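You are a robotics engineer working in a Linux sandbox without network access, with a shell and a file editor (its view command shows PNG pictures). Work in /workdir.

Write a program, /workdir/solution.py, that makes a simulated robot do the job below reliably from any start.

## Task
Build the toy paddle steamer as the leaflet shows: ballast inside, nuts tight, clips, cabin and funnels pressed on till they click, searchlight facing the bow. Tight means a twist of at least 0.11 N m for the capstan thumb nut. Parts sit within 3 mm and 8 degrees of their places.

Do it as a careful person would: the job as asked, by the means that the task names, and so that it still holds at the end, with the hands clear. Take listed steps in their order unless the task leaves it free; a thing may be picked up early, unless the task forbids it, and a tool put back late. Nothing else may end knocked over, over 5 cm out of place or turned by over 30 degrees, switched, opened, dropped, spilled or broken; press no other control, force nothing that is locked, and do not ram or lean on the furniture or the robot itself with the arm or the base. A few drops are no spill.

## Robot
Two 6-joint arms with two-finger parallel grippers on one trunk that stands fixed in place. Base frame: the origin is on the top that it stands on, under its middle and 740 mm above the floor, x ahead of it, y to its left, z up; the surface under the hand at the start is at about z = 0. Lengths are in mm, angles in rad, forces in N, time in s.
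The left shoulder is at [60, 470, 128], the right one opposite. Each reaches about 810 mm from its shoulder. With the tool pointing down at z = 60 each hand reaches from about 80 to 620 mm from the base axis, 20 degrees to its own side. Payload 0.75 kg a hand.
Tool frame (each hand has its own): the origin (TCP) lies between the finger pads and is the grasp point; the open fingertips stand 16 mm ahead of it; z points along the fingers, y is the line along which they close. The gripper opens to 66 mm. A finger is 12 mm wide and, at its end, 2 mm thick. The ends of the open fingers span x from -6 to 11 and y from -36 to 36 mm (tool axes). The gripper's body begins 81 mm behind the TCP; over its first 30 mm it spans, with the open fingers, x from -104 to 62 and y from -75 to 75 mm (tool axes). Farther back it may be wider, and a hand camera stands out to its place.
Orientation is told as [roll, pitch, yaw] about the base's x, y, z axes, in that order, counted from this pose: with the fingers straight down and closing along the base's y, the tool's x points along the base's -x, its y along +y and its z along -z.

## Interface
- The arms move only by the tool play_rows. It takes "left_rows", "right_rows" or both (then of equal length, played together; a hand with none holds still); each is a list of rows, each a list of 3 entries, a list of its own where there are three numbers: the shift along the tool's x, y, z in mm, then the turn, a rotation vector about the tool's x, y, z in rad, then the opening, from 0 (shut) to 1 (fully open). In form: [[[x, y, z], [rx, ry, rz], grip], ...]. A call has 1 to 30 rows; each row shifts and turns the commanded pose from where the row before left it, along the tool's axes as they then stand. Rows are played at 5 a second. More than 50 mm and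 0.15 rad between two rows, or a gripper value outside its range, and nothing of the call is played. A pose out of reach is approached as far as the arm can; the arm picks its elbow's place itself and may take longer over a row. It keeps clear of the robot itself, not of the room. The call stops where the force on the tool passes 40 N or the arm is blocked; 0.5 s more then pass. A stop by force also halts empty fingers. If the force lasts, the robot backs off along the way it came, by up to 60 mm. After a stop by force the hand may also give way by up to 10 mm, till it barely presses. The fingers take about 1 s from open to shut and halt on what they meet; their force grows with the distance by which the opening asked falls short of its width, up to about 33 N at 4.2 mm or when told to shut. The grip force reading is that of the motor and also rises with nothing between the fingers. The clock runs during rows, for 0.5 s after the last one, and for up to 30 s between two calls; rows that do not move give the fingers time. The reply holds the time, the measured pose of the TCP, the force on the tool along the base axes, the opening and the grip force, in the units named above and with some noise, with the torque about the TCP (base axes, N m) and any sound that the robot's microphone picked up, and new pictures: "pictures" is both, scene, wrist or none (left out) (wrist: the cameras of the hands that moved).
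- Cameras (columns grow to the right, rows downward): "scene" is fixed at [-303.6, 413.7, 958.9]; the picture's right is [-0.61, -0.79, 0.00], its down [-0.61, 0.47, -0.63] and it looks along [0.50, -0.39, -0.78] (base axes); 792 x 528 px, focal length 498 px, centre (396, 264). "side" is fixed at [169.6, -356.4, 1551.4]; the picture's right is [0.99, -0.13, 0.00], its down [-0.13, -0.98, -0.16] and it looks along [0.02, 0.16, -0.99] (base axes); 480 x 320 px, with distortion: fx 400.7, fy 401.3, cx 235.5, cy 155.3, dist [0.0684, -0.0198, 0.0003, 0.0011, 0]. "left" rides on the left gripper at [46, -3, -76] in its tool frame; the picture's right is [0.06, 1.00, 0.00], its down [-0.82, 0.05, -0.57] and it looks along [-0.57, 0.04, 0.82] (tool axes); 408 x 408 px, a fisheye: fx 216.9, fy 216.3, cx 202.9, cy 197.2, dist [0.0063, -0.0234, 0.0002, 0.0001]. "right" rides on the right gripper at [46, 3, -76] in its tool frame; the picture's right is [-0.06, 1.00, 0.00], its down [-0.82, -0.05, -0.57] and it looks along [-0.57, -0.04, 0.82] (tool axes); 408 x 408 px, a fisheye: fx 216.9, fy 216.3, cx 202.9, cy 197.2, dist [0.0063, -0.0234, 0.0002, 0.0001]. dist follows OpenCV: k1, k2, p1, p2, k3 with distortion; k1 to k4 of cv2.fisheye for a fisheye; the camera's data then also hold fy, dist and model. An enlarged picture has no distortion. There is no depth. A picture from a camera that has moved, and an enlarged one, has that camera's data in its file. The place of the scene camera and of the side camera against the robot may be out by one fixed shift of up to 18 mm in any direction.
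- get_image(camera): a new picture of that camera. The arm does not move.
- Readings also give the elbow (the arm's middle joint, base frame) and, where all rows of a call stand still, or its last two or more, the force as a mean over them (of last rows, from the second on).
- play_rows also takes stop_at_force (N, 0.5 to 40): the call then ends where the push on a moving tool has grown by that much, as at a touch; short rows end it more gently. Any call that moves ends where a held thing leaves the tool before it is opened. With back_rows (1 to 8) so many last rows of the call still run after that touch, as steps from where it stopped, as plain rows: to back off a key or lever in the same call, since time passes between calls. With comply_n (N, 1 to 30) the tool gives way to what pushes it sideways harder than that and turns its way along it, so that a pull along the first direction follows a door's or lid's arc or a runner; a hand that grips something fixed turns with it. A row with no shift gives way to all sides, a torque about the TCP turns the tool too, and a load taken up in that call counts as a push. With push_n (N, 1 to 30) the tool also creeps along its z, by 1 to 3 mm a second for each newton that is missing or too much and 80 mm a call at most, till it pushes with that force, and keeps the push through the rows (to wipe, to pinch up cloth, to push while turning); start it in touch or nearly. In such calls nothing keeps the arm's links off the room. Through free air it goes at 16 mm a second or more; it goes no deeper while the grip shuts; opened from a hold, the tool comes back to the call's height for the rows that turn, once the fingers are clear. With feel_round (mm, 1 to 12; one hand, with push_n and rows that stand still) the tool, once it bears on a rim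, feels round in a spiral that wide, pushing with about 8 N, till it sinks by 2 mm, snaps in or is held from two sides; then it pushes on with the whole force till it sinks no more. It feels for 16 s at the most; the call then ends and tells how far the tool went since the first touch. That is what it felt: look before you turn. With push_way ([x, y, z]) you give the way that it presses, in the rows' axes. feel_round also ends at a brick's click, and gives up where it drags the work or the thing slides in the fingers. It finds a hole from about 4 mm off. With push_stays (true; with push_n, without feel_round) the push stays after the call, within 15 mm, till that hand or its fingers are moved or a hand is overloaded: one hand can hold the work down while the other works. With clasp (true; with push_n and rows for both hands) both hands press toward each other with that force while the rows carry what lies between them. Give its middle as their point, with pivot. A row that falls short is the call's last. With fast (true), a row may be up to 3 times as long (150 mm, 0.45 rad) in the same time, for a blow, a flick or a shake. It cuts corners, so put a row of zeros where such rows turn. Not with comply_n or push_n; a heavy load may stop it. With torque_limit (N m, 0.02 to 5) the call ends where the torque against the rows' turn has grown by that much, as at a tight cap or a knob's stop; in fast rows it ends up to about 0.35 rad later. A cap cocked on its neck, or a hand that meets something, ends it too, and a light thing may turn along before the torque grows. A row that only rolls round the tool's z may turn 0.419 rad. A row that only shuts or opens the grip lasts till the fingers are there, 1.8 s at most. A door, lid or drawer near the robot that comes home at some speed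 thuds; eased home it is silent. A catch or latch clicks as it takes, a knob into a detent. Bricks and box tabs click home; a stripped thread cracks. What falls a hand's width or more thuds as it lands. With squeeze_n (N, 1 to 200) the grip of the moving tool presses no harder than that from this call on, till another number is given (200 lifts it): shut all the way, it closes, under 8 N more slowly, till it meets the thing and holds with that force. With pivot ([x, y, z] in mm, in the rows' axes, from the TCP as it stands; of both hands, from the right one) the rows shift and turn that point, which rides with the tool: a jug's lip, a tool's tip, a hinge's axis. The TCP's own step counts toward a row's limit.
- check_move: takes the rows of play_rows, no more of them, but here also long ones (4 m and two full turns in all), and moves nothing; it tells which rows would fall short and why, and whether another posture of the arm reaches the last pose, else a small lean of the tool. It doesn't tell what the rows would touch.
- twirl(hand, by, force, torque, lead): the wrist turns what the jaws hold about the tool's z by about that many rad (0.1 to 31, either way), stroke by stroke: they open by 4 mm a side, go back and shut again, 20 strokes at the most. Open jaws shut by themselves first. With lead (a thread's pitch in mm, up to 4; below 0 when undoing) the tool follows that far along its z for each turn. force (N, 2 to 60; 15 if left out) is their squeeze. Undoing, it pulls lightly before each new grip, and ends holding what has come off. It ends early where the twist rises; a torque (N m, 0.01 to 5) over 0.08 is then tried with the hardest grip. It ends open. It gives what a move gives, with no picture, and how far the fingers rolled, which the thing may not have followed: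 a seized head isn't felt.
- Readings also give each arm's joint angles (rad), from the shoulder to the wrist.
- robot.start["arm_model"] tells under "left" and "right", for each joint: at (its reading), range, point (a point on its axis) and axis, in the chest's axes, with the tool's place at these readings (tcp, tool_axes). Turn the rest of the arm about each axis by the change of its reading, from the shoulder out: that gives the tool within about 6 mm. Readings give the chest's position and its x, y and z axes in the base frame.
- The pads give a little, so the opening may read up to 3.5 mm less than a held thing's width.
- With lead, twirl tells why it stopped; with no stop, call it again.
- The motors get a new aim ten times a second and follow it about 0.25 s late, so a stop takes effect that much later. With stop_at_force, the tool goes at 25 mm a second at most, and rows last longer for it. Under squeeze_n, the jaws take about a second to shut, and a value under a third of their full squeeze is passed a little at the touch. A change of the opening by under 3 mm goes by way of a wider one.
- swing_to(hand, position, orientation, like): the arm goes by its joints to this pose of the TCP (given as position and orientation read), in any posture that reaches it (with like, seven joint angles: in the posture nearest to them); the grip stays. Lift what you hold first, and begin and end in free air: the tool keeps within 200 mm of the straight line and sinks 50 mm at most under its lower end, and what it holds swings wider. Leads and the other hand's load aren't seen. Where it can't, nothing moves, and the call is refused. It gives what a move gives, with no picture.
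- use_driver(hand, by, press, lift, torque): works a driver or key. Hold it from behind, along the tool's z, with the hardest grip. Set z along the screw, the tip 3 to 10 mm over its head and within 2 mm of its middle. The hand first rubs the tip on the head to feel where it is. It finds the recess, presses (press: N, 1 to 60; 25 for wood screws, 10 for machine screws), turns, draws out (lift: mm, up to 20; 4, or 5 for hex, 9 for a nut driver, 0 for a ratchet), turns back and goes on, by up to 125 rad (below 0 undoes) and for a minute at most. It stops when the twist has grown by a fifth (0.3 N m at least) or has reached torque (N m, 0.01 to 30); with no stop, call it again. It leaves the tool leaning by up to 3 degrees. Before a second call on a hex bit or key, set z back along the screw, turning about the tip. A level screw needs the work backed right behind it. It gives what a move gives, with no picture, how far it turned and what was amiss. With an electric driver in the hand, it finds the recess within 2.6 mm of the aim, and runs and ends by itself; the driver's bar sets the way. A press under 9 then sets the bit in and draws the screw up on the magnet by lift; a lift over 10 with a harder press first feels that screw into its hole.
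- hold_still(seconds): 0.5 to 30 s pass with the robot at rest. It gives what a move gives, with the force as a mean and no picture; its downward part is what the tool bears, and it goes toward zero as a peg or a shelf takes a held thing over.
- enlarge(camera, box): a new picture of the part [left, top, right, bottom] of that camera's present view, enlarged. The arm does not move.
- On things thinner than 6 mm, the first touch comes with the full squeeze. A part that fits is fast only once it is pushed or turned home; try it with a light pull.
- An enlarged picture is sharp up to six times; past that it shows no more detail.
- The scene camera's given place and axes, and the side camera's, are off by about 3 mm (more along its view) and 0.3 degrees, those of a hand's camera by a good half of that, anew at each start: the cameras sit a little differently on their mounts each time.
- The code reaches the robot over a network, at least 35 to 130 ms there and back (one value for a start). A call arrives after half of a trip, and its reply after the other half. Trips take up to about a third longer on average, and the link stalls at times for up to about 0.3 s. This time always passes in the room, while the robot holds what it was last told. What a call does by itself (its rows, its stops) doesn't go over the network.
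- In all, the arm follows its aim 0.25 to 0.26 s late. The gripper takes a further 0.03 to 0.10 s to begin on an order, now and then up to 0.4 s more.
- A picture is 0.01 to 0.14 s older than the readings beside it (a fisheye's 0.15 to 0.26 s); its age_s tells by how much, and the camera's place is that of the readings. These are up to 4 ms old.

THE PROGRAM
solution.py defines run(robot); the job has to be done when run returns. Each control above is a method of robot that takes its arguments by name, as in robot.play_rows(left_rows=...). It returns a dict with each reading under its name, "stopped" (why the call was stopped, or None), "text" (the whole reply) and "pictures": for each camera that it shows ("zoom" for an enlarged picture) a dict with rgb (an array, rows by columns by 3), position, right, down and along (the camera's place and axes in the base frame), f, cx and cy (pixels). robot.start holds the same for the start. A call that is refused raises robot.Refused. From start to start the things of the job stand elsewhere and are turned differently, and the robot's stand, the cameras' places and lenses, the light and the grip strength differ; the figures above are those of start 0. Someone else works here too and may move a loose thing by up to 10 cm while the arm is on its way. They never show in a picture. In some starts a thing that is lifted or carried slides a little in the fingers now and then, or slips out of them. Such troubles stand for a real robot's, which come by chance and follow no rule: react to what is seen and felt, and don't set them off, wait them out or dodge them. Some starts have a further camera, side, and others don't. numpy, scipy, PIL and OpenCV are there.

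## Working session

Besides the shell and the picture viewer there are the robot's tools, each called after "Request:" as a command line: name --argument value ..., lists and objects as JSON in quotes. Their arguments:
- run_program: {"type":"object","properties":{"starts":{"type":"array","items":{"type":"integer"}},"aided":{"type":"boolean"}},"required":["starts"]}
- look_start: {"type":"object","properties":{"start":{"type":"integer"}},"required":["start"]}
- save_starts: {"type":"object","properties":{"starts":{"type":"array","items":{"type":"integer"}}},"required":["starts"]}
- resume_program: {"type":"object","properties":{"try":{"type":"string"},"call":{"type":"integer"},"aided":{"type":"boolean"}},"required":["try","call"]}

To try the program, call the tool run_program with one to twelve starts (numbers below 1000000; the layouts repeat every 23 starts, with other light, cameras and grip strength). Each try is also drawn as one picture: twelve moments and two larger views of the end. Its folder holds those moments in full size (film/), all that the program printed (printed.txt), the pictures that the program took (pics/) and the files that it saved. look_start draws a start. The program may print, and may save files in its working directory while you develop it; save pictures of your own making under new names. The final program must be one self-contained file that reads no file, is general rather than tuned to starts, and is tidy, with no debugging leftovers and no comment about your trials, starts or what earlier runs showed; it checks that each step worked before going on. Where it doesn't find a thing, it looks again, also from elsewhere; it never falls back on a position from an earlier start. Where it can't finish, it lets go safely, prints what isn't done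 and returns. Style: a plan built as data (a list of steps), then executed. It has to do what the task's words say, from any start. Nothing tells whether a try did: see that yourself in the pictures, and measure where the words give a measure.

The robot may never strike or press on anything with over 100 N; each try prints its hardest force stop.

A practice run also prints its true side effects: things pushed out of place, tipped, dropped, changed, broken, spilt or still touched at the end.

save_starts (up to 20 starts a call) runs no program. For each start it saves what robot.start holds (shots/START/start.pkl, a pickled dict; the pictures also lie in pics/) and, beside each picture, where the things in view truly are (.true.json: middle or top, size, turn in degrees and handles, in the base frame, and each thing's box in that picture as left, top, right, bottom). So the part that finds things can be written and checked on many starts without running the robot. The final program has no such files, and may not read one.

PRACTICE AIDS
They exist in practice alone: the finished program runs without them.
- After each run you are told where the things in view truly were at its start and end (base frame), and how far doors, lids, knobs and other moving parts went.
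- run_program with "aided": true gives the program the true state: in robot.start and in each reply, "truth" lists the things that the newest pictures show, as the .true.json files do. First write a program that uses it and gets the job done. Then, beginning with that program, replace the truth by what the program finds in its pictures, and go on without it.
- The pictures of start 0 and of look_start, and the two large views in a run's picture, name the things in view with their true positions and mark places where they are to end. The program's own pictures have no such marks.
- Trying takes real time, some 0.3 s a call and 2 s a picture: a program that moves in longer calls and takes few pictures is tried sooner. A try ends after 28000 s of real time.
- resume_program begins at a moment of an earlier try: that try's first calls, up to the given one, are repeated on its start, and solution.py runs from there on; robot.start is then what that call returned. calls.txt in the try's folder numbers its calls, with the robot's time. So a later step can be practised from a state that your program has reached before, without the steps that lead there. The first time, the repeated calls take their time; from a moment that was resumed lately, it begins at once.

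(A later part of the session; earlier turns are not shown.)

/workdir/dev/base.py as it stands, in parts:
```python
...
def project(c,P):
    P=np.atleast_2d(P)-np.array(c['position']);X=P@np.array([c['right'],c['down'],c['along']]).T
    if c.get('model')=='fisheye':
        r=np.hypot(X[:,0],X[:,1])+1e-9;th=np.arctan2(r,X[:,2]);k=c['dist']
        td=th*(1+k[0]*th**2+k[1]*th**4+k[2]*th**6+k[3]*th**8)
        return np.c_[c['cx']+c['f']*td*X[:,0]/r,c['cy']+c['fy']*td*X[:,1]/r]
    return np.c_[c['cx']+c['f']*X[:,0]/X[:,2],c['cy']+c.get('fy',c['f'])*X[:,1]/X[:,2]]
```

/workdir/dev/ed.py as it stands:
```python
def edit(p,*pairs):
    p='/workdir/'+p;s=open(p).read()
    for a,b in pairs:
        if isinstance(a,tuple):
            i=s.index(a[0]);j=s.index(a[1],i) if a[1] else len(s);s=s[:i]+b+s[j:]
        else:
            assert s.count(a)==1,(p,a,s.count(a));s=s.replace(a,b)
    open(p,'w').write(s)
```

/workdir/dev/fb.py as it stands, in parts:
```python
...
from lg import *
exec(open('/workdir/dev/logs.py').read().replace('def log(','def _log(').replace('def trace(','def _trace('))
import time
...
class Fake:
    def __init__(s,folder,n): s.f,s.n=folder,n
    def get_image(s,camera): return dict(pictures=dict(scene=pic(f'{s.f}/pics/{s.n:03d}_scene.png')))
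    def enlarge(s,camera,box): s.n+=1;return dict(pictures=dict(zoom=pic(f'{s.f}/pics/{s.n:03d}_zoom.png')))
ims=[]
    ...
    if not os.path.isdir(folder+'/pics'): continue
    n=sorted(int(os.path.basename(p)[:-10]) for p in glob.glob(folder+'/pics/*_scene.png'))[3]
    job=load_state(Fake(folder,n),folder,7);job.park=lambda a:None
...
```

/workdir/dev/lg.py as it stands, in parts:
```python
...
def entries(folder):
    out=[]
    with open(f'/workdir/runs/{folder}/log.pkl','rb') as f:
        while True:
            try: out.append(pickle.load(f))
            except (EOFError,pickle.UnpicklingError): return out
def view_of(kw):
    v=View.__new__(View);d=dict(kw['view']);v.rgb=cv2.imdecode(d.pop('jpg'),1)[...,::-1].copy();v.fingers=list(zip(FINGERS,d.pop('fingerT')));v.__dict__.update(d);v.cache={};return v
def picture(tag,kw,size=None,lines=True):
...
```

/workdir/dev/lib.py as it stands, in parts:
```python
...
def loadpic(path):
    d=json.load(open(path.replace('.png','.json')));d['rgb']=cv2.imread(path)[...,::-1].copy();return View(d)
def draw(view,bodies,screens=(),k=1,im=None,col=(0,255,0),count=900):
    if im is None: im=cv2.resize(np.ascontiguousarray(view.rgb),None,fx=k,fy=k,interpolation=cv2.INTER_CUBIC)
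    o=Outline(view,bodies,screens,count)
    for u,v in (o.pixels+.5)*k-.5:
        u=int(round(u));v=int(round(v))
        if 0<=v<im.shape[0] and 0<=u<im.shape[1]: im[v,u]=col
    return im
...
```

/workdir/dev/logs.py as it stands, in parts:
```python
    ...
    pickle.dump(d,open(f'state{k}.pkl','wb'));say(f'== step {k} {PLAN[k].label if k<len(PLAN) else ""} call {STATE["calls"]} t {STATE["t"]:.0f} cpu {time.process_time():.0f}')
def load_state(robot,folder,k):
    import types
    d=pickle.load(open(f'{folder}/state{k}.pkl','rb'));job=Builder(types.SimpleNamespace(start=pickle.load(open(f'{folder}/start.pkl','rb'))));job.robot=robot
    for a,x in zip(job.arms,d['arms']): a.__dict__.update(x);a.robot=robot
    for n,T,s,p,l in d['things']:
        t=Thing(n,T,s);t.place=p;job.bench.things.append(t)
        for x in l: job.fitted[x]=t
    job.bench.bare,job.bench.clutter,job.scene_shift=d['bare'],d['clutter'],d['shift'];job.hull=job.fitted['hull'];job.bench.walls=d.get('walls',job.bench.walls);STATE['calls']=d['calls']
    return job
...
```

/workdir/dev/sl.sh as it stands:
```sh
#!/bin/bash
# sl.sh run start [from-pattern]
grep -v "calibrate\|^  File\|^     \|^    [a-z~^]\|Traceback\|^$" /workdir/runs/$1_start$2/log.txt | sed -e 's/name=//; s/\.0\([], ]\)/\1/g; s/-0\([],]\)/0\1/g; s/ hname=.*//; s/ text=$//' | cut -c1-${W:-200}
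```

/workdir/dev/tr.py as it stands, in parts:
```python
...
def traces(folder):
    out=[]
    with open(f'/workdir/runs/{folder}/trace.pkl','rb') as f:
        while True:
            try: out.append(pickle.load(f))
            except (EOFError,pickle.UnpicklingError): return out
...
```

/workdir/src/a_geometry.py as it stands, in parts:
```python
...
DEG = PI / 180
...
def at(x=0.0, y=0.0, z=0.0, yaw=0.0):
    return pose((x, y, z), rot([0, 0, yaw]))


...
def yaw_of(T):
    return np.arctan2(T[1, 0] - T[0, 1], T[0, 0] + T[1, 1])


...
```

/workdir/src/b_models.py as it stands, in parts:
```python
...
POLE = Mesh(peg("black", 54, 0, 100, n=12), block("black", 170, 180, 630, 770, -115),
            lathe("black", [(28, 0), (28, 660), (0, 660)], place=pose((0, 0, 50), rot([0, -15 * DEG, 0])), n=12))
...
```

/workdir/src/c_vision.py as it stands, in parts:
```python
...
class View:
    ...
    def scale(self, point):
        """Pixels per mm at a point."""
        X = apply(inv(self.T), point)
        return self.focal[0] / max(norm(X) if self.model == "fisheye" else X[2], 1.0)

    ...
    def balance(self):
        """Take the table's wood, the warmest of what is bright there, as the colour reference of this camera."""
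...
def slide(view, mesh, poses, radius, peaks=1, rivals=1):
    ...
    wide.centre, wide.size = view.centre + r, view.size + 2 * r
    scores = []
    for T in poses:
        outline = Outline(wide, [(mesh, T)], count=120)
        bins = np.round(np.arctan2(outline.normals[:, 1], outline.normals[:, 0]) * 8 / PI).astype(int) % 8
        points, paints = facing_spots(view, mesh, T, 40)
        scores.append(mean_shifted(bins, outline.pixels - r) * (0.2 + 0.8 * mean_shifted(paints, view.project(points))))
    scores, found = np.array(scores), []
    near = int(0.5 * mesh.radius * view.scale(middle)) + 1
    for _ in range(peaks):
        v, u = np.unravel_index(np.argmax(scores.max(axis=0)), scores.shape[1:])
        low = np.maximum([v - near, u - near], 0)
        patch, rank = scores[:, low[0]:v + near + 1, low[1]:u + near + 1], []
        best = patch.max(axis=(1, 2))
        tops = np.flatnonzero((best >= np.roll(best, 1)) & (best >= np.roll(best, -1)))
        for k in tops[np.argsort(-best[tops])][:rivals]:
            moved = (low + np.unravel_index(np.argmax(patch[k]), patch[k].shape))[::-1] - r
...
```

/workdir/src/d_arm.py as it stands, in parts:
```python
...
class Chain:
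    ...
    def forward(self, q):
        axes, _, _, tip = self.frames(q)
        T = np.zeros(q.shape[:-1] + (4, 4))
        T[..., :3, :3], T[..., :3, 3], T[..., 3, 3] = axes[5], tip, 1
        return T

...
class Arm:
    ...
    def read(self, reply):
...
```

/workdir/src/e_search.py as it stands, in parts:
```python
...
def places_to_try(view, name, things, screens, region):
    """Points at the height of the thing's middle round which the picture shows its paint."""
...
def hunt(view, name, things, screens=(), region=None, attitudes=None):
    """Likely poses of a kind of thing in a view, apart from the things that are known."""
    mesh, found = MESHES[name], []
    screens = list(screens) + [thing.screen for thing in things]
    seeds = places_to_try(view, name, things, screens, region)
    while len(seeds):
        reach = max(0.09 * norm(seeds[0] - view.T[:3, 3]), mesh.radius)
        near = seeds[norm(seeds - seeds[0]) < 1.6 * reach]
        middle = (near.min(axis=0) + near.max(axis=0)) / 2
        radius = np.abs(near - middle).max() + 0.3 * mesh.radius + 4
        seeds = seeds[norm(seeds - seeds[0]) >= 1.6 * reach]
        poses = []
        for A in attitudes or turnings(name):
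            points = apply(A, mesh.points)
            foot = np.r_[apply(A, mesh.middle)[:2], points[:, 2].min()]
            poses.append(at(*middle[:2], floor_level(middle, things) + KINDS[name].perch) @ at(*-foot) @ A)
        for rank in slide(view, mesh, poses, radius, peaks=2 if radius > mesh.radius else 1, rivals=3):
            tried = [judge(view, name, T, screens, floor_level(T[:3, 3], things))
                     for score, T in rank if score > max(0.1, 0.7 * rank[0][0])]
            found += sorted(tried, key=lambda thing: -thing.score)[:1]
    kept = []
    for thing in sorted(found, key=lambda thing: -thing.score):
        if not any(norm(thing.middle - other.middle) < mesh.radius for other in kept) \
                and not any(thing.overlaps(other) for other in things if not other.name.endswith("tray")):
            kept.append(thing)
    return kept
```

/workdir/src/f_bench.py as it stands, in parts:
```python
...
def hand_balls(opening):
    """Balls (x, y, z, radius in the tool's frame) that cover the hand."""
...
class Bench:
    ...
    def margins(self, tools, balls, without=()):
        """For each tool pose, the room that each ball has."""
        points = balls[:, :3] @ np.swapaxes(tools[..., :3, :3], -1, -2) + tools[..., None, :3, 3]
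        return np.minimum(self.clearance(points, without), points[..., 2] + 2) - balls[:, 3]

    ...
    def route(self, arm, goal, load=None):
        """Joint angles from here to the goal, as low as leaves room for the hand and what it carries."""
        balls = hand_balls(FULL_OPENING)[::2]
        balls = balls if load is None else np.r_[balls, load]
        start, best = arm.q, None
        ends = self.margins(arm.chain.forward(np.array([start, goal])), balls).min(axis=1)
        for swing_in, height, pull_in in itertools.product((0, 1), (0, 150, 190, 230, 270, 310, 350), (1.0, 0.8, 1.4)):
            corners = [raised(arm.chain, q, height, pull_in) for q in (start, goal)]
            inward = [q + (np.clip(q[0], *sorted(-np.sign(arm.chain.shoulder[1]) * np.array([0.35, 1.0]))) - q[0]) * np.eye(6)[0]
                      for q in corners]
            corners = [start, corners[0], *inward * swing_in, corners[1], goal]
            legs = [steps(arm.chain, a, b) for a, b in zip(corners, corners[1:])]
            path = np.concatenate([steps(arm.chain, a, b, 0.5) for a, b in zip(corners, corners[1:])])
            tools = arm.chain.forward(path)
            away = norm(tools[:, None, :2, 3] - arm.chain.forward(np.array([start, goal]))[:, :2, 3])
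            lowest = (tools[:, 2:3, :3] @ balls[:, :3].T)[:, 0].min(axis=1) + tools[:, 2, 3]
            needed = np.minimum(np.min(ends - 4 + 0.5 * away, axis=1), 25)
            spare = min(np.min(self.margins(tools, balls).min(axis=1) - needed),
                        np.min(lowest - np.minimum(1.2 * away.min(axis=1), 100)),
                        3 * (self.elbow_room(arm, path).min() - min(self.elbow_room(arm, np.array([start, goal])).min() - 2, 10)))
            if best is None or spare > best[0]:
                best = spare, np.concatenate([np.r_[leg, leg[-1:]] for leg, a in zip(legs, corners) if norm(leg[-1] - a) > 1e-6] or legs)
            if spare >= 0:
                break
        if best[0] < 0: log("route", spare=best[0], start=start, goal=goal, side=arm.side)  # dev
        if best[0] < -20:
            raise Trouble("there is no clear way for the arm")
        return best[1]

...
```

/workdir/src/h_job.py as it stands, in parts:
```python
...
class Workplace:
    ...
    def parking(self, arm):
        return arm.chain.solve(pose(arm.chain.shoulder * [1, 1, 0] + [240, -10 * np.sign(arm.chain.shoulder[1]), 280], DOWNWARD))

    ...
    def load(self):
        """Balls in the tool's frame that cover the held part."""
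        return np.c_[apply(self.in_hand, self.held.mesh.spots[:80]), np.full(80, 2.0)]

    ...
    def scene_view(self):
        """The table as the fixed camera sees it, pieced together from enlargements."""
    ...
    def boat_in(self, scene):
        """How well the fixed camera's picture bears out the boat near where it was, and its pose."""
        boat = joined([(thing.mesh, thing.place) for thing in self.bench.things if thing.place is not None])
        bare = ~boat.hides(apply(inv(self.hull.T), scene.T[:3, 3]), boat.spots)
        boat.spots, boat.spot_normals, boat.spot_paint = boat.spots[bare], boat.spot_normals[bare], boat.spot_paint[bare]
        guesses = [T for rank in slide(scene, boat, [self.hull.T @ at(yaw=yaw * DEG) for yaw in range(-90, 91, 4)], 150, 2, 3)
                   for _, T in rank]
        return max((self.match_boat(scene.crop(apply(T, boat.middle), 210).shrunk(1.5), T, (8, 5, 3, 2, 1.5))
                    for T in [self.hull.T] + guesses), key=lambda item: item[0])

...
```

```bash
cd /workdir; W=330 dev/sl.sh 022 7 | awk '/== step 12/,0' | head -8; W=170 dev/sl.sh 022 2 | awk '/== step 13/,0' | head -24; grep -h "left the tool" runs/021*/log.txt | cut -c1-200
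```

```text
== step 12 wheelhouse call 720 t 1131 cpu 33
#269 t1131 c720 plan wheelhouse cost=0.01 lean=0 yaw=0 side=right at=[591.3,-342.48,-4.76] relay=None
#270 t1137 c722 locate wheelhouse score=0.73 moved=[1.4,5.32,2.89,0.01,0.01,-0.01]
   STOPPED play_rows stopped in row 3 (right hand): the force on the tool passed its limit at 40 N (the readings are from after the stop); the commanded pose is now the me [('right_position', [595.7, -331.6, 83.1]), ('right_force', [6.7, 2.1, 1.7]), ('right_joint angles', [0.213, 0.731, 0, 0.941, 0.11, 1.422, -0.609])]
#271 t1140 c724 trouble what=Trouble('the arm was stopped on its way')
#272 t1142 c725 plan wheelhouse cost=0.01 lean=0 yaw=0 side=right at=[592.7,-337.17,-1.88] relay=None
#273 t1144 c727 locate wheelhouse score=0.75 moved=[-0.22,-0.09,-0.38,0,0,0]
   STOPPED play_rows stopped in row 3 (right hand): the force on the tool passed its limit at 49 N (the readings are from after the stop); the commanded pose is now the me [('right_position', [596.2, -332.5, 83.3]), ('right_force', [-5.3, -0.8, 1.2]), ('right_joint angles', [0.206, 0.726, 0, 0.951, 0.127, 1.41, -0.625])]
== step 13 port crown call 770 t 1170 cpu 36
#276 t1170 c770 plan crown cost=1.11 lean=10 yaw=0 side=right at=[471.28,-386.91,4.17] relay=None
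   TEXT heard: pop
#277 t1176 c772 locate crown score=0.94 moved=[-2.11,-0.18,-1.58,0,0.01,0]
#278 t1179 c775 close crown score=0.9 moved=[-0.1,-0.12,-0.39,0,0.01,0]
#279 t1182 c777 grip crown width=22.3 miss=[0.03,-0.76,-0.49,0,0,0] shift=[0,0,-0.1,0,0,0]
#280 t1194 c781 boat support=0.72 moved=[-8.04,-13.13,-1.9,0.01,0.01,-0.04]
#281 t1206 c784 boat support=0.75 moved=[-0.4,-1.15,2.39,0,-0.01,-0.01]
#282 t1206 c785 held crown support=[0.94,0.94] seen=254 moved=[-0.54,0.38,1.74,0,0.01,0]
#283 t1206 c785 mouth funnel support=0.57 seen=115 moved=[0.62,-3.08,-0.43,-0.02,-0.01,0]
#284 t1212 c789 held crown support=[0.94,0.94] seen=256 moved=[-0.04,0.04,0.42,0,0,0]
#285 t1212 c789 mouth funnel support=0.48 seen=119 moved=[-0.06,-2.4,0.44,-0.01,0,0]
#286 t1215 c791 trim tries=1 miss=[0.02,-0.43,0,1.01,0.11,0.27] above=3.19
#287 t1218 c793 dip crown miss=[-0.67,-0.43,-10.63,-2.09,0.92,-0.18]
#288 t1220 c794 press newtons=2 left=-1.93 force=[0.5,0.47,1.99] heard=
#289 t1225 c799 boat support=0.75 moved=[0.4,-0.11,-0.53,0,-0.01,0]
#290 t1225 c800 seat crown support=0.46 paint=0.1 across=2.5 along=13.46 turn=[2.05,5.1,4.7]
#291 t1230 c802 boat support=0.69 moved=[-0.25,1.63,-0.66,0,0.02,0]
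#292 t1230 c803 seat crown support=0.28 paint=0.05 across=2.28 along=1.28 turn=[11.55,4.95,-11.09]
#293 t1236 c805 boat support=0.72 moved=[0.02,-1.41,1.3,-0.02,-0.02,0]
#294 t1236 c806 seat crown support=0.43 paint=0.23 across=2.31 along=10.71 turn=[-8.82,-8.36,3.85]
#295 t1236 c806 trouble what=Trouble('the port crown does not sit')
#296 t1236 c806 plan crown cost=0.51 lean=-10 yaw=45 side=right at=[191.53,-62.95,0.72] relay=None
#297 t1243 c808 locate crown score=0.94 moved=[0.07,0.9,0.18,0.02,0.01,-0.01]
   STOPPED play_rows stopped in row 14 (left hand): the held thing left the tool; the commanded pose is now the measured one [('left_position', [310.3, 91.6, 71.3]), ('left_force', [-1.9, 2.9, -1.1]),
   STOPPED play_rows stopped in row 8 (right hand): the held thing left the tool; the commanded pose is now the measured one [('right_position', [322.0, -41.3, 73.9]), ('right_force', [-0.7, -3.5, -0.
   STOPPED play_rows stopped in row 7 (left hand): the held thing left the tool; the commanded pose is now the measured one [('left_position', [330.0, 88.1, 71.7]), ('left_force', [-3.4, 3.0, -1.6]), 
   STOPPED play_rows stopped in row 12 (right hand): the held thing left the tool; the commanded pose is now the measured one [('right_position', [314.1, -116.4, 69.1]), ('right_force', [0.6, 0.3, 1.4
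   STOPPED play_rows stopped in row 8 (left hand): the held thing left the tool; the commanded pose is now the measured one [('left_position', [318.4, 92.6, 71.3]), ('left_force', [-0.2, -2.3, 0.5]), 
```

View /workdir/runs/022_start7/film.png

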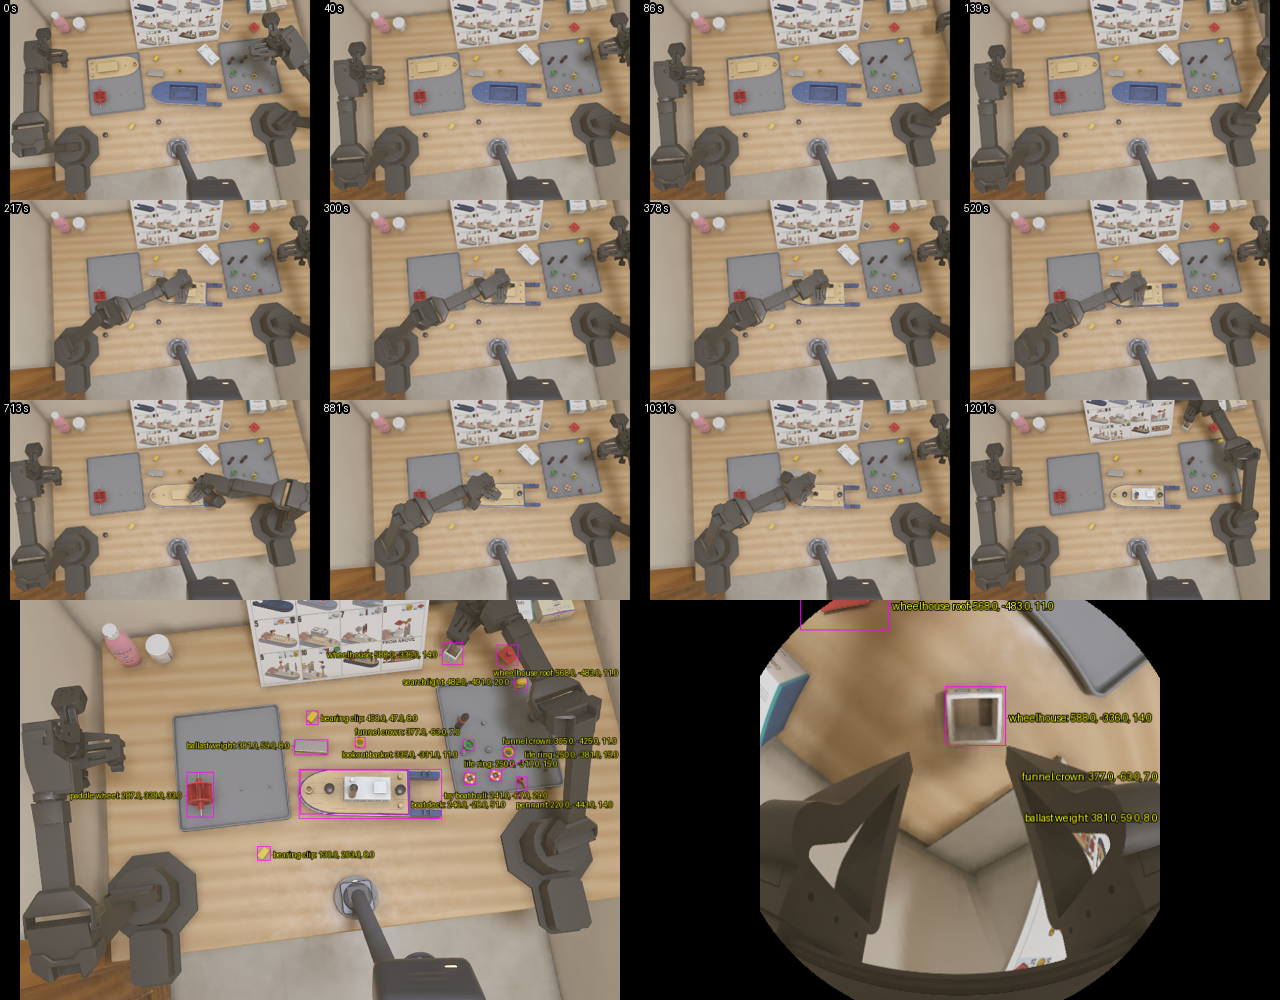

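```bash
cd /workdir; cat > /tmp/a.py <<'EOF'
import sys;sys.path.insert(0,'/workdir/dev')
from lg import *
ims=[]
for f in ('022_start7','022_start8'):
  e=entries(f)
  for tag,kw in e:
    if tag=='scene':
        for n,T,s in kw['things']:
            if n=='leaflet': print(f,n,T[:3,3],yaw_of(T)/DEG,s)
        ims.append(picture(tag,kw,1584)[0:620,500:1300]);break
cv2.imwrite('/workdir/pics/m.png',np.hstack(ims)[...,::-1])
for k in (7,8):
  for t in json.load(open(glob.glob(f'shots/{k}/pics/*scene.true.json')[0])):
    if 'leaf' in t['name'] or 'stand' in t['name'] or 'instr' in t['name']: print(t)
EOF
python3 /tmp/a.py
```

```text
022_start8 leaflet [ 534.85 -101.92    0.  ] 1.8921284936885252 1.0Traceback (most recent call last):
  File "/tmp/a.py", line 14, in <module>
    if 'leaf' in t['name'] or 'stand' in t['name'] or 'instr' in t['name']: print(t)
                 ~^^^^^^^^
TypeError: string indices must be integers, not 'str'
```

View /workdir/pics/m.png

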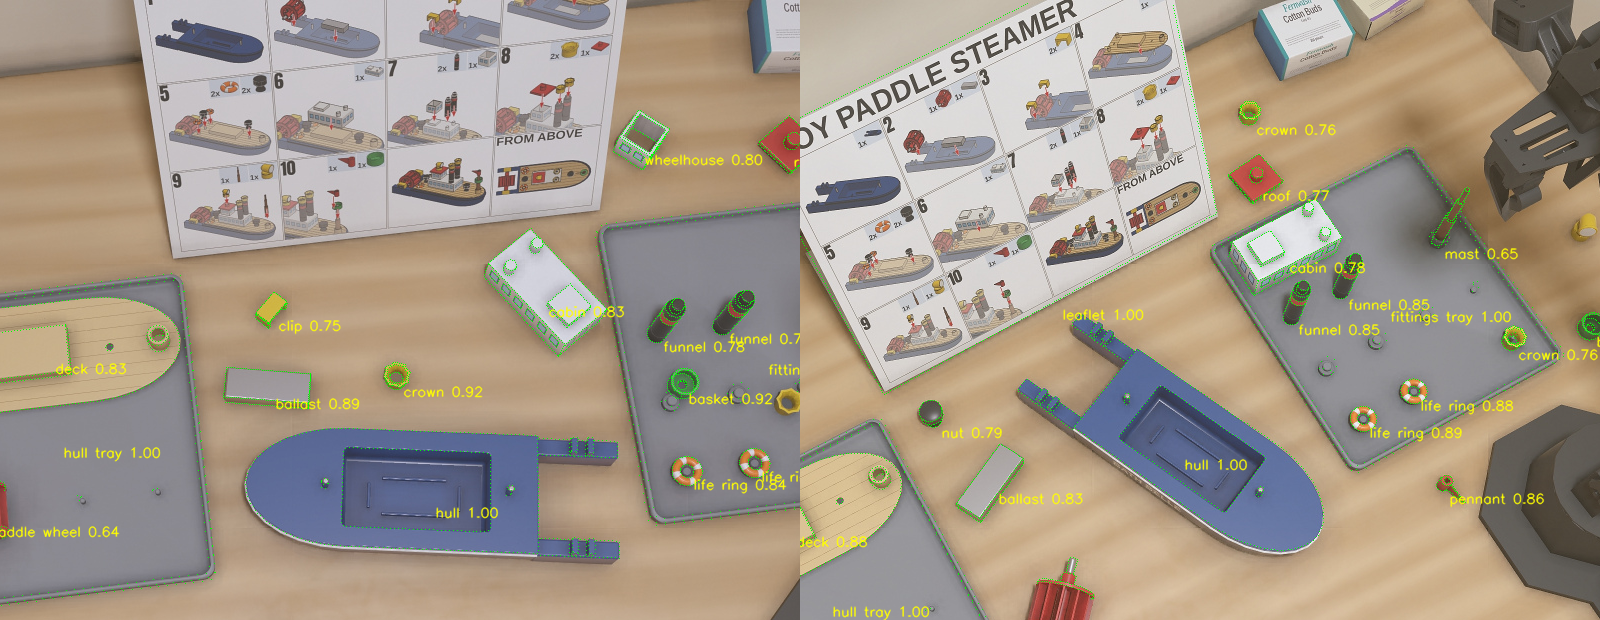

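```bash
cd /workdir; cat > /tmp/a.py <<'EOF'
import sys;sys.path.insert(0,'/workdir/dev')
from lg import *
e=entries('022_start7')
kw=[kw for tag,kw in e if tag=='scene'][0];v=view_of(kw);v.fingers=[(POLE,at())]
print(v.T[:3,3],v.size)
seeds=places_to_try(v,'leaflet',[],v.fingers,(np.array([600,0]),200));print(len(seeds))
print([(t.T[:3,3],t.score) for t in hunt(v,'leaflet',[],v.fingers,(np.array([600,0]),200))])
print(v.project(np.array([600,-80,132.])),v.project(np.array([560,-80,40.])))
for k in range(20):
    p=glob.glob(f'shots/{k}/pics/*scene.png')[0];v=loadpic(p);v.balance()
    d=json.load(open(p.replace('.png','.true.json')));d=d if isinstance(d,list) else d['things']
    print(k,v.T[:3,3].round(),[(t['name'][:9],t.get('centre'),t.get('yaw')) for t in d if 'leaf' in t['name'] or 'tray' in t['name']],[(t.T[:2,3].round().tolist(),round(yaw_of(t.T)/DEG),round(t.score,2)) for t in hunt(v,'leaflet',[],[(POLE,at())],(np.array([600,0]),200))])
EOF
python3 /tmp/a.py
```

```text
[ -18.2    83.92 1202.34] [1584 1056]
3310
[(array([528.4 , -81.35,  -0.78]), 0.9069665946643405), (array([ 217.53, -211.97,    2.32]), 0.2175371358711906)]
[884.93  95.66] [884.28 184.84]
0 [-304.  414.  959.] [] [([494.0, -68.0], -1, 0.86), ([646.0, -395.0], 3, 0.27)]
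1 [-138.  623.  866.] [] [([539.0, 4.0], 1, 0.71), ([660.0, -352.0], -6, 0.26)]
2 [ -60.   33. 1093.] [] [([538.0, 4.0], 1, 0.86), ([211.0, -210.0], -1, 0.31)]
3 [-333.  595.  784.] [] [([535.0, 3.0], -2, 0.62)]
4 [-124.  483.  918.] [] [([485.0, -31.0], -2, 0.89)]
5 [-133.  462.  886.] [] [([526.0, 8.0], 0, 0.85)]
6 [-108.  478. 1011.] [] [([538.0, 42.0], 1, 0.87)]
7 [ -21.   84. 1206.] [] [([527.0, -82.0], 0, 0.92), ([213.0, 161.0], 2, 0.23)]
8 [   8.  148. 1152.] [] [([538.0, -100.0], 1, 0.89)]
9 [-148.  260. 1522.] [] [([536.0, 80.0], 1, 0.79)]
10 [-115.  547.  950.] [] [([541.0, -14.0], 2, 0.86)]
11 [-240.  500.  813.] [] [([551.0, -99.0], -1, 0.86), ([775.0, 129.0], -5, 0.38)]
12 [ 465.  226. 1526.] [] [([521.0, 71.0], 0, 0.7)]
13 [  23.  298. 1112.] [] [([527.0, 68.0], 0, 0.84)]
14 [-275.  442.  971.] [] [([546.0, -82.0], -1, 0.86)]
15 [ -90.  534. 1008.] [] [([538.0, 110.0], -1, 0.85), ([242.0, 91.0], 19, 0.23)]
16 [-361.  673.  769.] [] [([498.0, 54.0], 1, 0.66)]
17 [-208.  561.  952.] [] [([529.0, 50.0], 2, 0.8)]
18 [ -97.  152. 1215.] [] [([434.0, 21.0], 9, 0.46)]
19 [  44.  -90. 1189.] [] [([540.0, -54.0], 1, 0.88), ([266.0, -226.0], -12, 0.18)]
```

```bash
cd /workdir; cat >> dev/lg.py <<'EOF'
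def pic(path):
    d=json.load(open(path.replace('.png','.json')));d['rgb']=cv2.imread(path)[...,::-1].copy();return d
class Fake:
    def __init__(s,folder,n): s.f,s.n=folder,n
    def get_image(s,camera): return dict(pictures=dict(scene=pic(f'{s.f}/pics/{s.n:03d}_scene.png')))
    def enlarge(s,camera,box): s.n+=1;return dict(pictures=dict(zoom=pic(f'{s.f}/pics/{s.n:03d}_zoom.png')))
def restored(folder,state,shot=None):
    g=dict(globals());exec(open('/workdir/dev/logs.py').read(),g);folder='/workdir/runs/'+folder
    n=None if shot is None else sorted(int(os.path.basename(p)[:-10]) for p in glob.glob(folder+'/pics/*_scene.png'))[shot]
    job=g['load_state'](Fake(folder,n),folder,state)
    if shot is None: return job
    job.park=lambda a:None
    for a in job.arms: a.told=job.parking(a)-a.offsets
    return job,job.scene_view()
EOF
cat > /tmp/a.py <<'EOF'
import sys;sys.path.insert(0,'/workdir/dev')
from lg import *
job,v=restored('022_start7',4,2)
print(len(places_to_try(v,'leaflet',[],v.fingers,(np.array([600,0]),200))))
for things,scr in (([],v.fingers),([job.hull],v.fingers),([job.hull],[])):
    print([(t.T[:3,3],t.score) for t in hunt(v,'leaflet',things,scr,(np.array([600,0]),200))])
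print([t.name for t in job.bench.things])
v=loadpic(glob.glob('shots/18/pics/*scene.png')[0]);v.balance()
t=hunt(v,'leaflet',[],[(POLE,at())],(np.array([600,0]),200))[0]
cv2.imwrite('/workdir/pics/m.png',draw(v,[t.body])[...,::-1])
EOF
python3 /tmp/a.py
```

```text
3317
[(array([ 216.36, -211.08,    2.53]), 0.21086949245814182), (array([216.  , 156.13,   0.62]), 0.2083420406457312)]
[]
[]
['hull', 'hull tray', 'fittings tray', 'cabin', 'deck', 'funnel', 'funnel', 'basket', 'crown', 'pennant', 'ballast', 'roof', 'life ring', 'life ring', 'clip', 'nut', 'wheelhouse', 'searchlight', 'clip', 'nut', 'paddle wheel', 'mast']
```

View /workdir/pics/m.png

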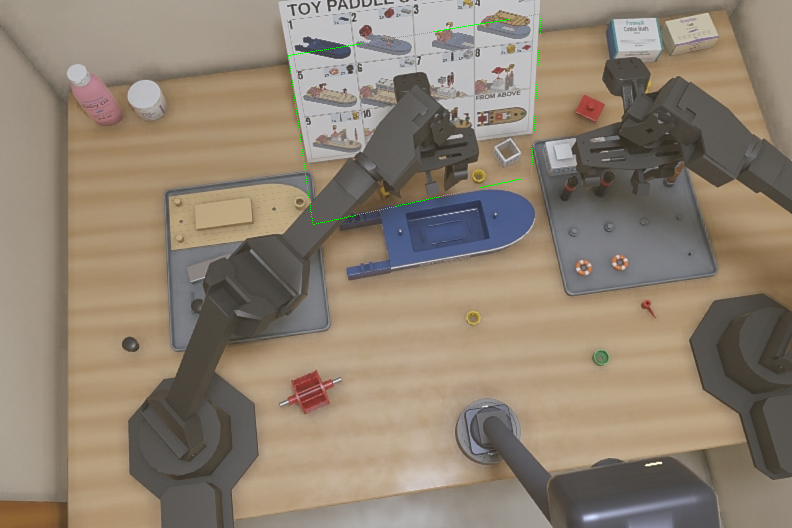

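```bash
cd /workdir; cat > /tmp/e.py <<'EOF'
import sys;sys.path.insert(0,'/workdir/dev')
from ed import edit
edit('src/c_vision.py',("near = int(0.5 * mesh.radius * view.scale(middle)) + 1","near = int(min(0.5 * mesh.radius, 30) * view.scale(middle)) + 1"))
edit('src/e_search.py',("peaks=2 if radius > mesh.radius else 1, rivals=3)","peaks=8 if mesh.radius > 100 else 1 + (radius > mesh.radius), rivals=3)"))
edit('src/h_job.py',("range(-90, 91, 4)], 150, 2, 3)","range(-90, 91, 4)], 150, 3, 3)"))
EOF
python3 /tmp/e.py; cat > /tmp/a.py <<'EOF'
import sys;sys.path.insert(0,'/workdir/dev')
from lg import *
import time
for f in sorted(glob.glob('runs/02[12]_start*/pics')):
    f=f.split('/')[1];job,v=restored(f,4,2);t0=time.time();o=[]
    for name,m,r in (("hull",(300,0),260),("leaflet", (600, 0),200), ("hull tray", (330, 330),200), ("fittings tray", (330, -370),200)):
        o.append([(t.T[:2,3].round().astype(int).tolist(),round(t.score,2)) for t in hunt(v,name,[] if name=='hull' else [job.hull],v.fingers,(np.array(m),r))[:2]])
    print(f,*o,round(time.time()-t0))
EOF
python3 /tmp/a.py
```

```text
021_start0 [([274, -75], 0.73)] [([481, -65], 0.88), ([562, -377], 0.35)] [([303, 265], 0.45), ([193, 498], 0.08)] [([306, -414], 0.59)] 1
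021_start1 [([317, 24], 0.77), ([414, -186], 0.16)] [([535, 29], 0.88)] [([348, 369], 0.12)] [([355, -310], 0.55)] 1
021_start2 [([344, 34], 0.8)] [([540, 0], 0.87)] [([360, 359], 0.48)] [([356, -318], 0.64)] 1
021_start3 [([342, 13], 0.69), ([390, -174], 0.19)] [([531, 22], 0.87)] [([339, 383], 0.09), ([481, 196], 0.06)] [([358, -313], 0.65), ([482, -486], 0.13)] 1
021_start5 [([319, -26], 0.73)] [([518, 7], 0.87)] [([336, 323], 0.53), ([457, 21], 0.15)] [([351, -364], 0.55)] 1
021_start6 [([316, 26], 0.69), ([396, 194], 0.06)] [([527, 45], 0.84)] [([347, 362], 0.38), ([695, 191], 0.27)] [([346, -310], 0.57)] 1
022_start10 [([314, -30], 0.81)] [([538, -8], 0.88)] [([350, 318], 0.24)] [([361, -359], 0.52)] 1
022_start13 [([336, 96], 0.85)] [([529, 74], 0.81)] [([350, 428], 0.53)] [([356, -262], 0.66), ([566, -298], 0.13)] 1
022_start2 [([343, 34], 0.8)] [([539, 0], 0.87)] [([360, 360], 0.48), ([612, 141], 0.14)] [([355, -317], 0.65)] 1
022_start5 [([320, -25], 0.74), ([383, -239], 0.16)] [([518, 7], 0.88)] [([337, 324], 0.5), ([573, 65], 0.14)] [([352, -364], 0.55)] 1
022_start7 [([257, -80], 0.86)] [([528, -81], 0.9)] [([360, 260], 0.46)] [([356, -417], 0.64)] 2
022_start8 [([316, -131], 0.79)] [([535, -102], 0.86)] [([355, 263], 0.52)] [([356, -416], 0.62)] 2
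```

```bash
cd /workdir; W=200 dev/sl.sh 022 2 | awk '/== step 12/,/#277/' | tail -16; python3 dev/lg.py 022_start2 266 268 270 272 274 275 280 281 w=1600
```

```text
#265 t1137 c747 route spare=-2.31 start=[0.63,0.76,1.14,0.22,0.96,-0.66] goal=[0.97,0.93,0.57,0.16,1.31,-0.46] side=right
#266 t1143 c749 boat support=0.87 moved=[-1.32,-1.82,-0.46,0,0.01,0]
#267 t1143 c750 held wheelhouse support=[0.85,0.85] seen=279 moved=[-0.11,0.47,0.25,0,0,0]
#268 t1143 c750 mouth cabin support=0.8 seen=215 moved=[-0.5,-0.64,-0.32,0,0,0.01]
#269 t1147 c753 held wheelhouse support=[0.86,0.86] seen=283 moved=[-0.17,0.12,-0.13,0,0,0]
#270 t1147 c753 mouth cabin support=0.91 seen=173 moved=[0.12,1.96,-0.38,-0.03,0,0]
#271 t1159 c761 trim tries=7 miss=[-0.14,-0.07,0,-0.99,-0.06,0.12] above=9.06
   TEXT heard: snap
#272 t1162 c763 dip wheelhouse miss=[0.75,0.52,-6.88,-0.12,0.94,-0.01]
#273 t1164 c764 press newtons=2 left=1.22 force=[-4.69,-6.38,1.07] heard=heard: snap
#274 t1170 c769 boat support=0.84 moved=[0.67,1.46,0.49,-0.01,-0.01,0]
#275 t1170 c770 seat wheelhouse support=0.88 paint=0.92 across=0.91 along=0.01 turn=[-0.11,-0.16,0.1]
== step 13 port crown call 770 t 1170 cpu 36
#276 t1170 c770 plan crown cost=1.11 lean=10 yaw=0 side=right at=[471.28,-386.91,4.17] relay=None
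   TEXT heard: pop
#277 t1176 c772 locate crown score=0.94 moved=[-2.11,-0.18,-1.58,0,0.01,0]
```

View /workdir/pics/m.png

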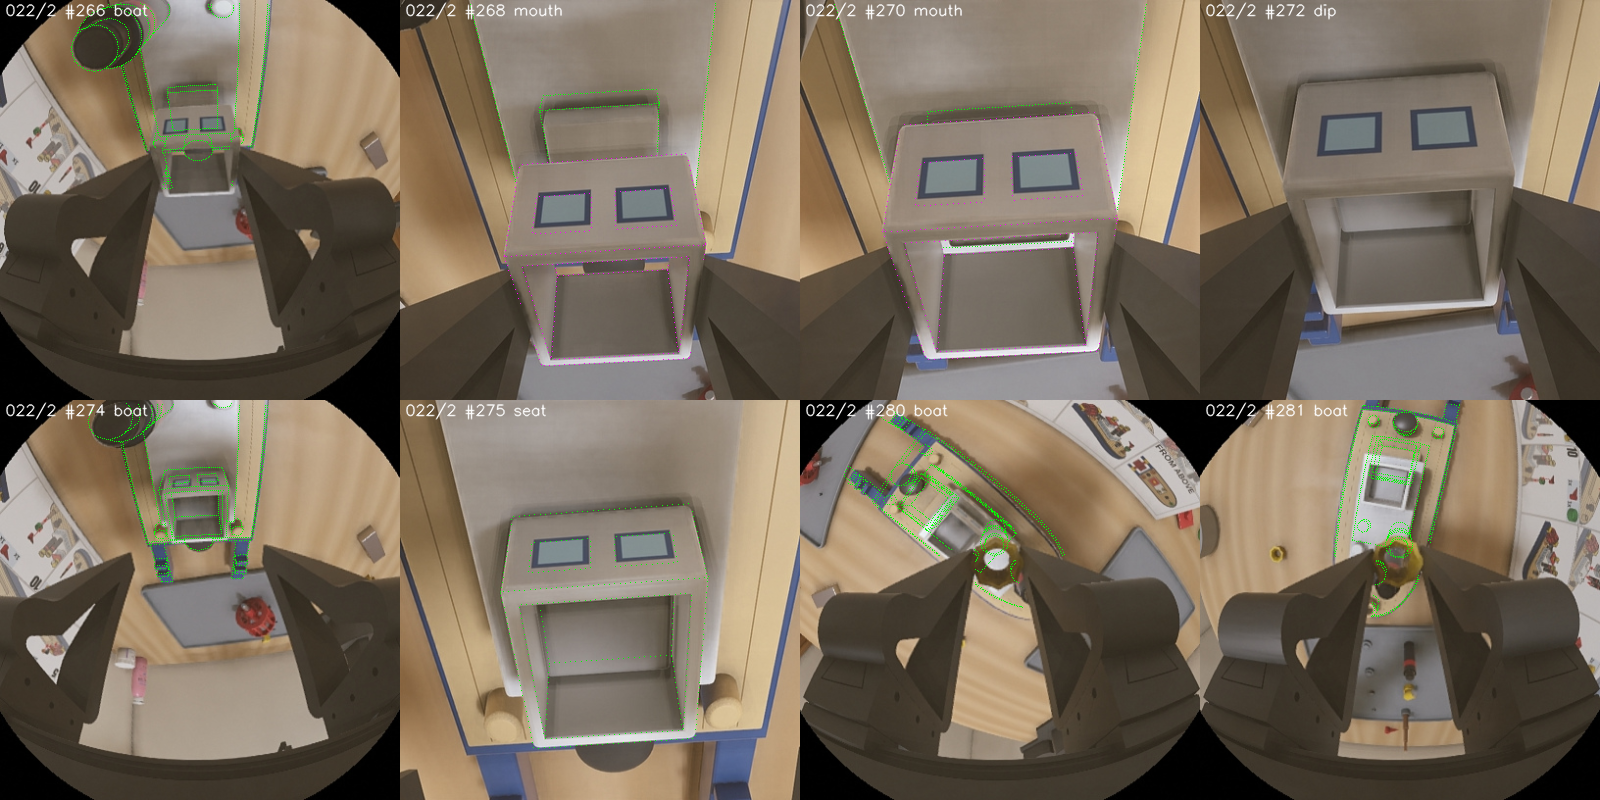

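```bash
cd /workdir; cat dev/tr.py | head -12; sed -n '768,773p' runs/022_start2/calls.txt | cut -c1-200; cat > /tmp/a.py <<'EOF'
import sys;sys.path.insert(0,'/workdir/dev')
from lg import *
from tr import traces
job=restored('022_start2',13);arm=job.arms[1]
t=[e for e in traces('022_start2') if 765<=e['c']<=772 and e['side']=='right']
for e in t: print(e['c'],e['told'],e['tool'][:3,3],e['force'],e['width'])
goal=t[-1]['told']+arm.offsets
path=job.bench.route(arm,goal);tools=arm.chain.forward(path);balls=hand_balls(66)
m=job.bench.margins(tools,balls)
for q,T,x in zip(path[:12],tools,m): print(q,T[:3,3],x.min().round(),balls[x.argmin()])
print([(t.name,t.T[:3,3]) for t in job.bench.things if t.place is not None])
EOF
python3 /tmp/a.py
```

```text
import pickle,sys,numpy as np
np.set_printoptions(precision=2,suppress=True,linewidth=220)
def traces(folder):
    out=[]
    with open(f'/workdir/runs/{folder}/trace.pkl','rb') as f:
        while True:
            try: out.append(pickle.load(f))
            except (EOFError,pickle.UnpicklingError): return out
if __name__=='__main__':
    a,b=int(sys.argv[2]),int(sys.argv[3])
    for e in traces(sys.argv[1]):
        if a<=e['c']<=b and e['aim'] is not None:
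768 1169.5 s play_rows
769 1169.6 s get_image
770 1169.8 s enlarge
771 1175.6 s play_rows
772 1175.7 s enlarge
773 1177.6 s play_rows
765 [ 0.97  0.95  0.64  0.19  1.23 -0.52] [379.52  50.17 111.72] [-3.2 -4.9 -1.8] 35.0
766 [ 0.97  0.95  0.64  0.19  1.23 -0.52] [379.52  50.37 112.02] [-2.79 -3.82 -1.35] 47.2
767 [ 0.97  0.96  0.49  0.18  1.36 -0.5 ] [380.16  50.8  149.51] [ -8.45 -12.63  -3.47] 47.2
768 [ 0.97  0.97  0.48  0.18  1.37 -0.5 ] [380.37  51.2  149.91] [ -8.28 -12.1   -3.7 ] 66.0
771 [0.19 0.61 1.3  0.05 1.37 0.11] [ 481.04 -384.45   82.19] [-7.11 -1.79 -0.43] 66.0
[ 0.96  0.84  0.69  0.17  1.3  -0.47] [369.02  32.04 155.37] 20.0 [ 13. -36. -10.   2.]
[ 0.96  0.71  0.91  0.18  1.21 -0.49] [354.4    8.   157.38] -1.0 [ 12. -43.   0.   1.]
[ 0.96  0.58  1.12  0.19  1.13 -0.51] [336.73 -20.5  155.66] 0.0 [ -4.5 -38.    9.    0.3]
[ 0.95  0.46  1.33  0.19  1.05 -0.54] [316.28 -53.04 150.  ] 31.0 [-11. -48. -10.   2.]
[ 0.95  0.46  1.33  0.19  1.05 -0.54] [316.28 -53.04 150.  ] 31.0 [-11. -48. -10.   2.]
[ 0.88  0.44  1.35  0.18  1.09 -0.47] [338.09 -82.98 148.64] 131.0 [  9.  -34.   16.7   0. ]
[ 0.81  0.42  1.37  0.16  1.12 -0.41] [ 357.03 -114.08  147.54] 129.0 [  9.  -34.   16.7   0. ]
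[ 0.74  0.41  1.39  0.15  1.16 -0.35] [ 373.03 -146.07  146.7 ] 128.0 [  9.  -34.   16.7   0. ]
[ 0.67  0.39  1.41  0.13  1.2  -0.29] [ 386.08 -178.66  146.13] 49.0 [  9.  -34.   16.7   0. ]
[ 0.6   0.37  1.43  0.12  1.24 -0.22] [ 396.15 -211.6   145.84] 50.0 [  9.  -33.   16.7   0. ]
[ 0.53  0.36  1.45  0.1   1.27 -0.16] [ 403.26 -244.6   145.82] 54.0 [ 9.  33.  16.7  0. ]
[ 0.46  0.34  1.47  0.09  1.31 -0.1 ] [ 407.46 -277.41  146.09] 57.0 [-1.5 34.  16.7  0. ]
[('hull', array([374.64,  32.79,  -0.38])), ('deck', array([368.88,  -5.97,  39.44])), ('nut', array([385.79,  99.86,  43.93])), ('nut', array([359.58, -64.56,  43.16])), ('cabin', array([373.45,  22.44,  43.57])), ('funnel', array([384.89, -15.99,  77.23])), ('wheelhouse', array([378.17,  49.88,  77.7 ]))]
```

```bash
cd /workdir; sed -i 's/balls = hand_balls(FULL_OPENING)\[::2\]/balls = hand_balls(FULL_OPENING)/' src/f_bench.py; W=170 dev/sl.sh 022 10 | awk '/== step 17/,/== step 18/' | grep -v " boat \| locate \| close "; W=150 dev/sl.sh 022 8 | awk '/== step 17/,/== step 18/' | grep " press \|STOP\|seat\|TEXT" | cut -c1-130
```

```text
== step 17 searchlight call 972 t 1466 cpu 43
#358 t1466 c972 plan searchlight cost=0.04 lean=0 yaw=0 side=right at=[481.41,-96.47,0.2] relay=None
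#361 t1481 c980 grip searchlight width=20 miss=[-0.39,-0.6,-0.44,0,0,0] shift=[-0.73,-0.66,-0.2,0,0,0]
#363 t1487 c984 held searchlight support=[0.95,0.95] seen=238 moved=[0.25,-0.48,-0.28,0,0,0]
#364 t1487 c984 mouth roof support=0.87 seen=159 moved=[0.51,0.54,-1.02,-0.01,0,0]
#365 t1491 c987 held searchlight support=[0.96,0.96] seen=240 moved=[0.11,-0.21,0.16,0,0,0.01]
#366 t1491 c987 mouth roof support=0.91 seen=69 moved=[0.22,-0.1,-0.19,0,0,0]
#367 t1496 c990 trim tries=2 miss=[0.07,0.02,0,-0.15,0.06,0.21] above=3.1
#368 t1498 c992 dip searchlight miss=[1.18,-0.29,-7.5,-0.62,0.49,-0.19]
#369 t1500 c993 press newtons=8 left=2.1 force=[0.74,1.86,15.87] heard=
   TEXT heard: pop
#370 t1502 c994 press newtons=14 left=1.69 force=[-1.69,-3.25,15.79] heard=heard: pop
#371 t1508 c996 press newtons=20 left=-0.89 force=[0.66,0.75,25.01] heard=heard: pop
   STOPPED play_rows stopped in row 6 (right hand): the force on the tool passed its limit at 40 N (the readings are from after the stop); the commanded pose is now the m
#372 t1513 c998 press newtons=26 left=-1.29 force=[1.54,1.46,37.01] heard=heard: pop
   TEXT heard: snap
#374 t1522 c1005 seat searchlight support=0.53 paint=0.01 across=4.89 along=-6.34 turn=[12.15,-3.21,2.29]
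#376 t1528 c1008 seat searchlight support=0.51 paint=0.04 across=5.11 along=-16.13 turn=[9.84,4.77,12.05]
#378 t1533 c1011 seat searchlight support=0.5 paint=0.05 across=1.77 along=2.59 turn=[7.59,2.89,6.96]
== step 18 basket call 1011 t 1533 cpu 45
   TEXT heard: pop
#350 t1340 c888 press newtons=8 left=2.38 force=[1.1,1.11,12.98] heard=heard: pop
#351 t1342 c889 press newtons=14 left=2.27 force=[-0.72,-2.33,17.95] heard=heard: pop
#352 t1348 c891 press newtons=20 left=1.5 force=[-0.06,-1.3,26.08] heard=heard: pop
#353 t1353 c893 press newtons=26 left=0.46 force=[0.31,-0.21,31.85] heard=heard: pop
   TEXT heard: snap
#370 t1404 c931 press newtons=8 left=1.24 force=[1.21,2.42,13.45] heard=
   TEXT heard: pop
#371 t1406 c932 press newtons=14 left=0.53 force=[-0.02,-0.24,19] heard=heard: pop
#372 t1411 c934 press newtons=20 left=0.02 force=[4.26,6.75,30.24] heard=heard: pop
#373 t1416 c936 press newtons=26 left=-1.92 force=[-1.51,-2.23,28.02] heard=heard: pop
   TEXT heard: snap
#381 t1442 c954 press newtons=8 left=1.18 force=[1.13,1.38,9.95] heard=
   TEXT heard: pop
#382 t1444 c955 press newtons=14 left=0.66 force=[2.33,3.92,20.64] heard=heard: pop
#383 t1449 c957 press newtons=20 left=0.55 force=[2.57,2.56,26.27] heard=heard: pop
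#384 t1454 c959 press newtons=26 left=0.53 force=[-2.08,-3.63,29.24] heard=heard: pop
   TEXT heard: snap
#392 t1476 c975 press newtons=8 left=1.7 force=[-1.45,-3.76,12.18] heard=
   TEXT heard: pop
#393 t1478 c976 press newtons=14 left=1.26 force=[-0.86,-1.87,19.39] heard=heard: pop
#394 t1483 c978 press newtons=20 left=1.1 force=[-1.82,-3.32,26.43] heard=heard: pop
#395 t1488 c980 press newtons=26 left=0.91 force=[2.43,3.41,35.76] heard=heard: pop
   STOPPED play_rows stopped in row 2 (right hand): the force on the tool passed its limit at 42 N (the readings are from after th
   TEXT heard: snap
#403 t1507 c996 press newtons=8 left=1.45 force=[0.85,-0.34,10.36] heard=
   TEXT heard: pop
#404 t1509 c997 press newtons=14 left=0.95 force=[-0.26,-2.44,16.6] heard=heard: pop
#405 t1514 c999 press newtons=20 left=0.72 force=[1.15,-0.18,25.22] heard=heard: pop
#406 t1520 c1001 press newtons=26 left=0.9 force=[0.53,-0.9,30.44] heard=heard: pop
   TEXT heard: snap
#414 t1541 c1017 press newtons=8 left=2.23 force=[-0.91,-1.2,8.09] heard=
   TEXT heard: pop
#415 t1543 c1018 press newtons=14 left=2.04 force=[-4.05,-6.97,14.63] heard=heard: pop
#416 t1549 c1020 press newtons=20 left=2.03 force=[-1.67,-2.87,23.69] heard=heard: pop
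#417 t1554 c1022 press newtons=26 left=1.93 force=[-3.84,-7.48,25.54] heard=heard: pop
   TEXT heard: snap
   TEXT heard: pop
#432 t1603 c1054 press newtons=8 left=1.98 force=[1.31,1.4,15.84] heard=heard: pop
#433 t1605 c1055 press newtons=14 left=1.76 force=[-1.74,-2.37,19.39] heard=heard: pop
#434 t1610 c1057 press newtons=20 left=1.34 force=[-0.38,-0.96,25.49] heard=heard: pop
#435 t1616 c1059 press newtons=26 left=-0.93 force=[0.02,-1.18,32.53] heard=heard: pop
   TEXT heard: snap
   TEXT heard: pop
#443 t1635 c1073 press newtons=8 left=1.59 force=[0.24,-1.05,11.58] heard=heard: pop
#444 t1637 c1074 press newtons=14 left=1.52 force=[1.55,0.48,19.5] heard=heard: pop
#445 t1642 c1076 press newtons=20 left=1.31 force=[-1.15,-2.25,23.64] heard=heard: pop
#446 t1648 c1078 press newtons=26 left=1.19 force=[-0.93,-1.67,28.73] heard=heard: pop
   TEXT heard: snap
#454 t1665 c1091 press newtons=8 left=2.37 force=[-1.63,-2.51,2.27] heard=heard: snap
   TEXT heard: pop
#456 t1670 c1097 seat searchlight support=0.97 paint=0.95 across=2.42 along=-1.84 turn=[-0.27,0.21,-0.36]
```

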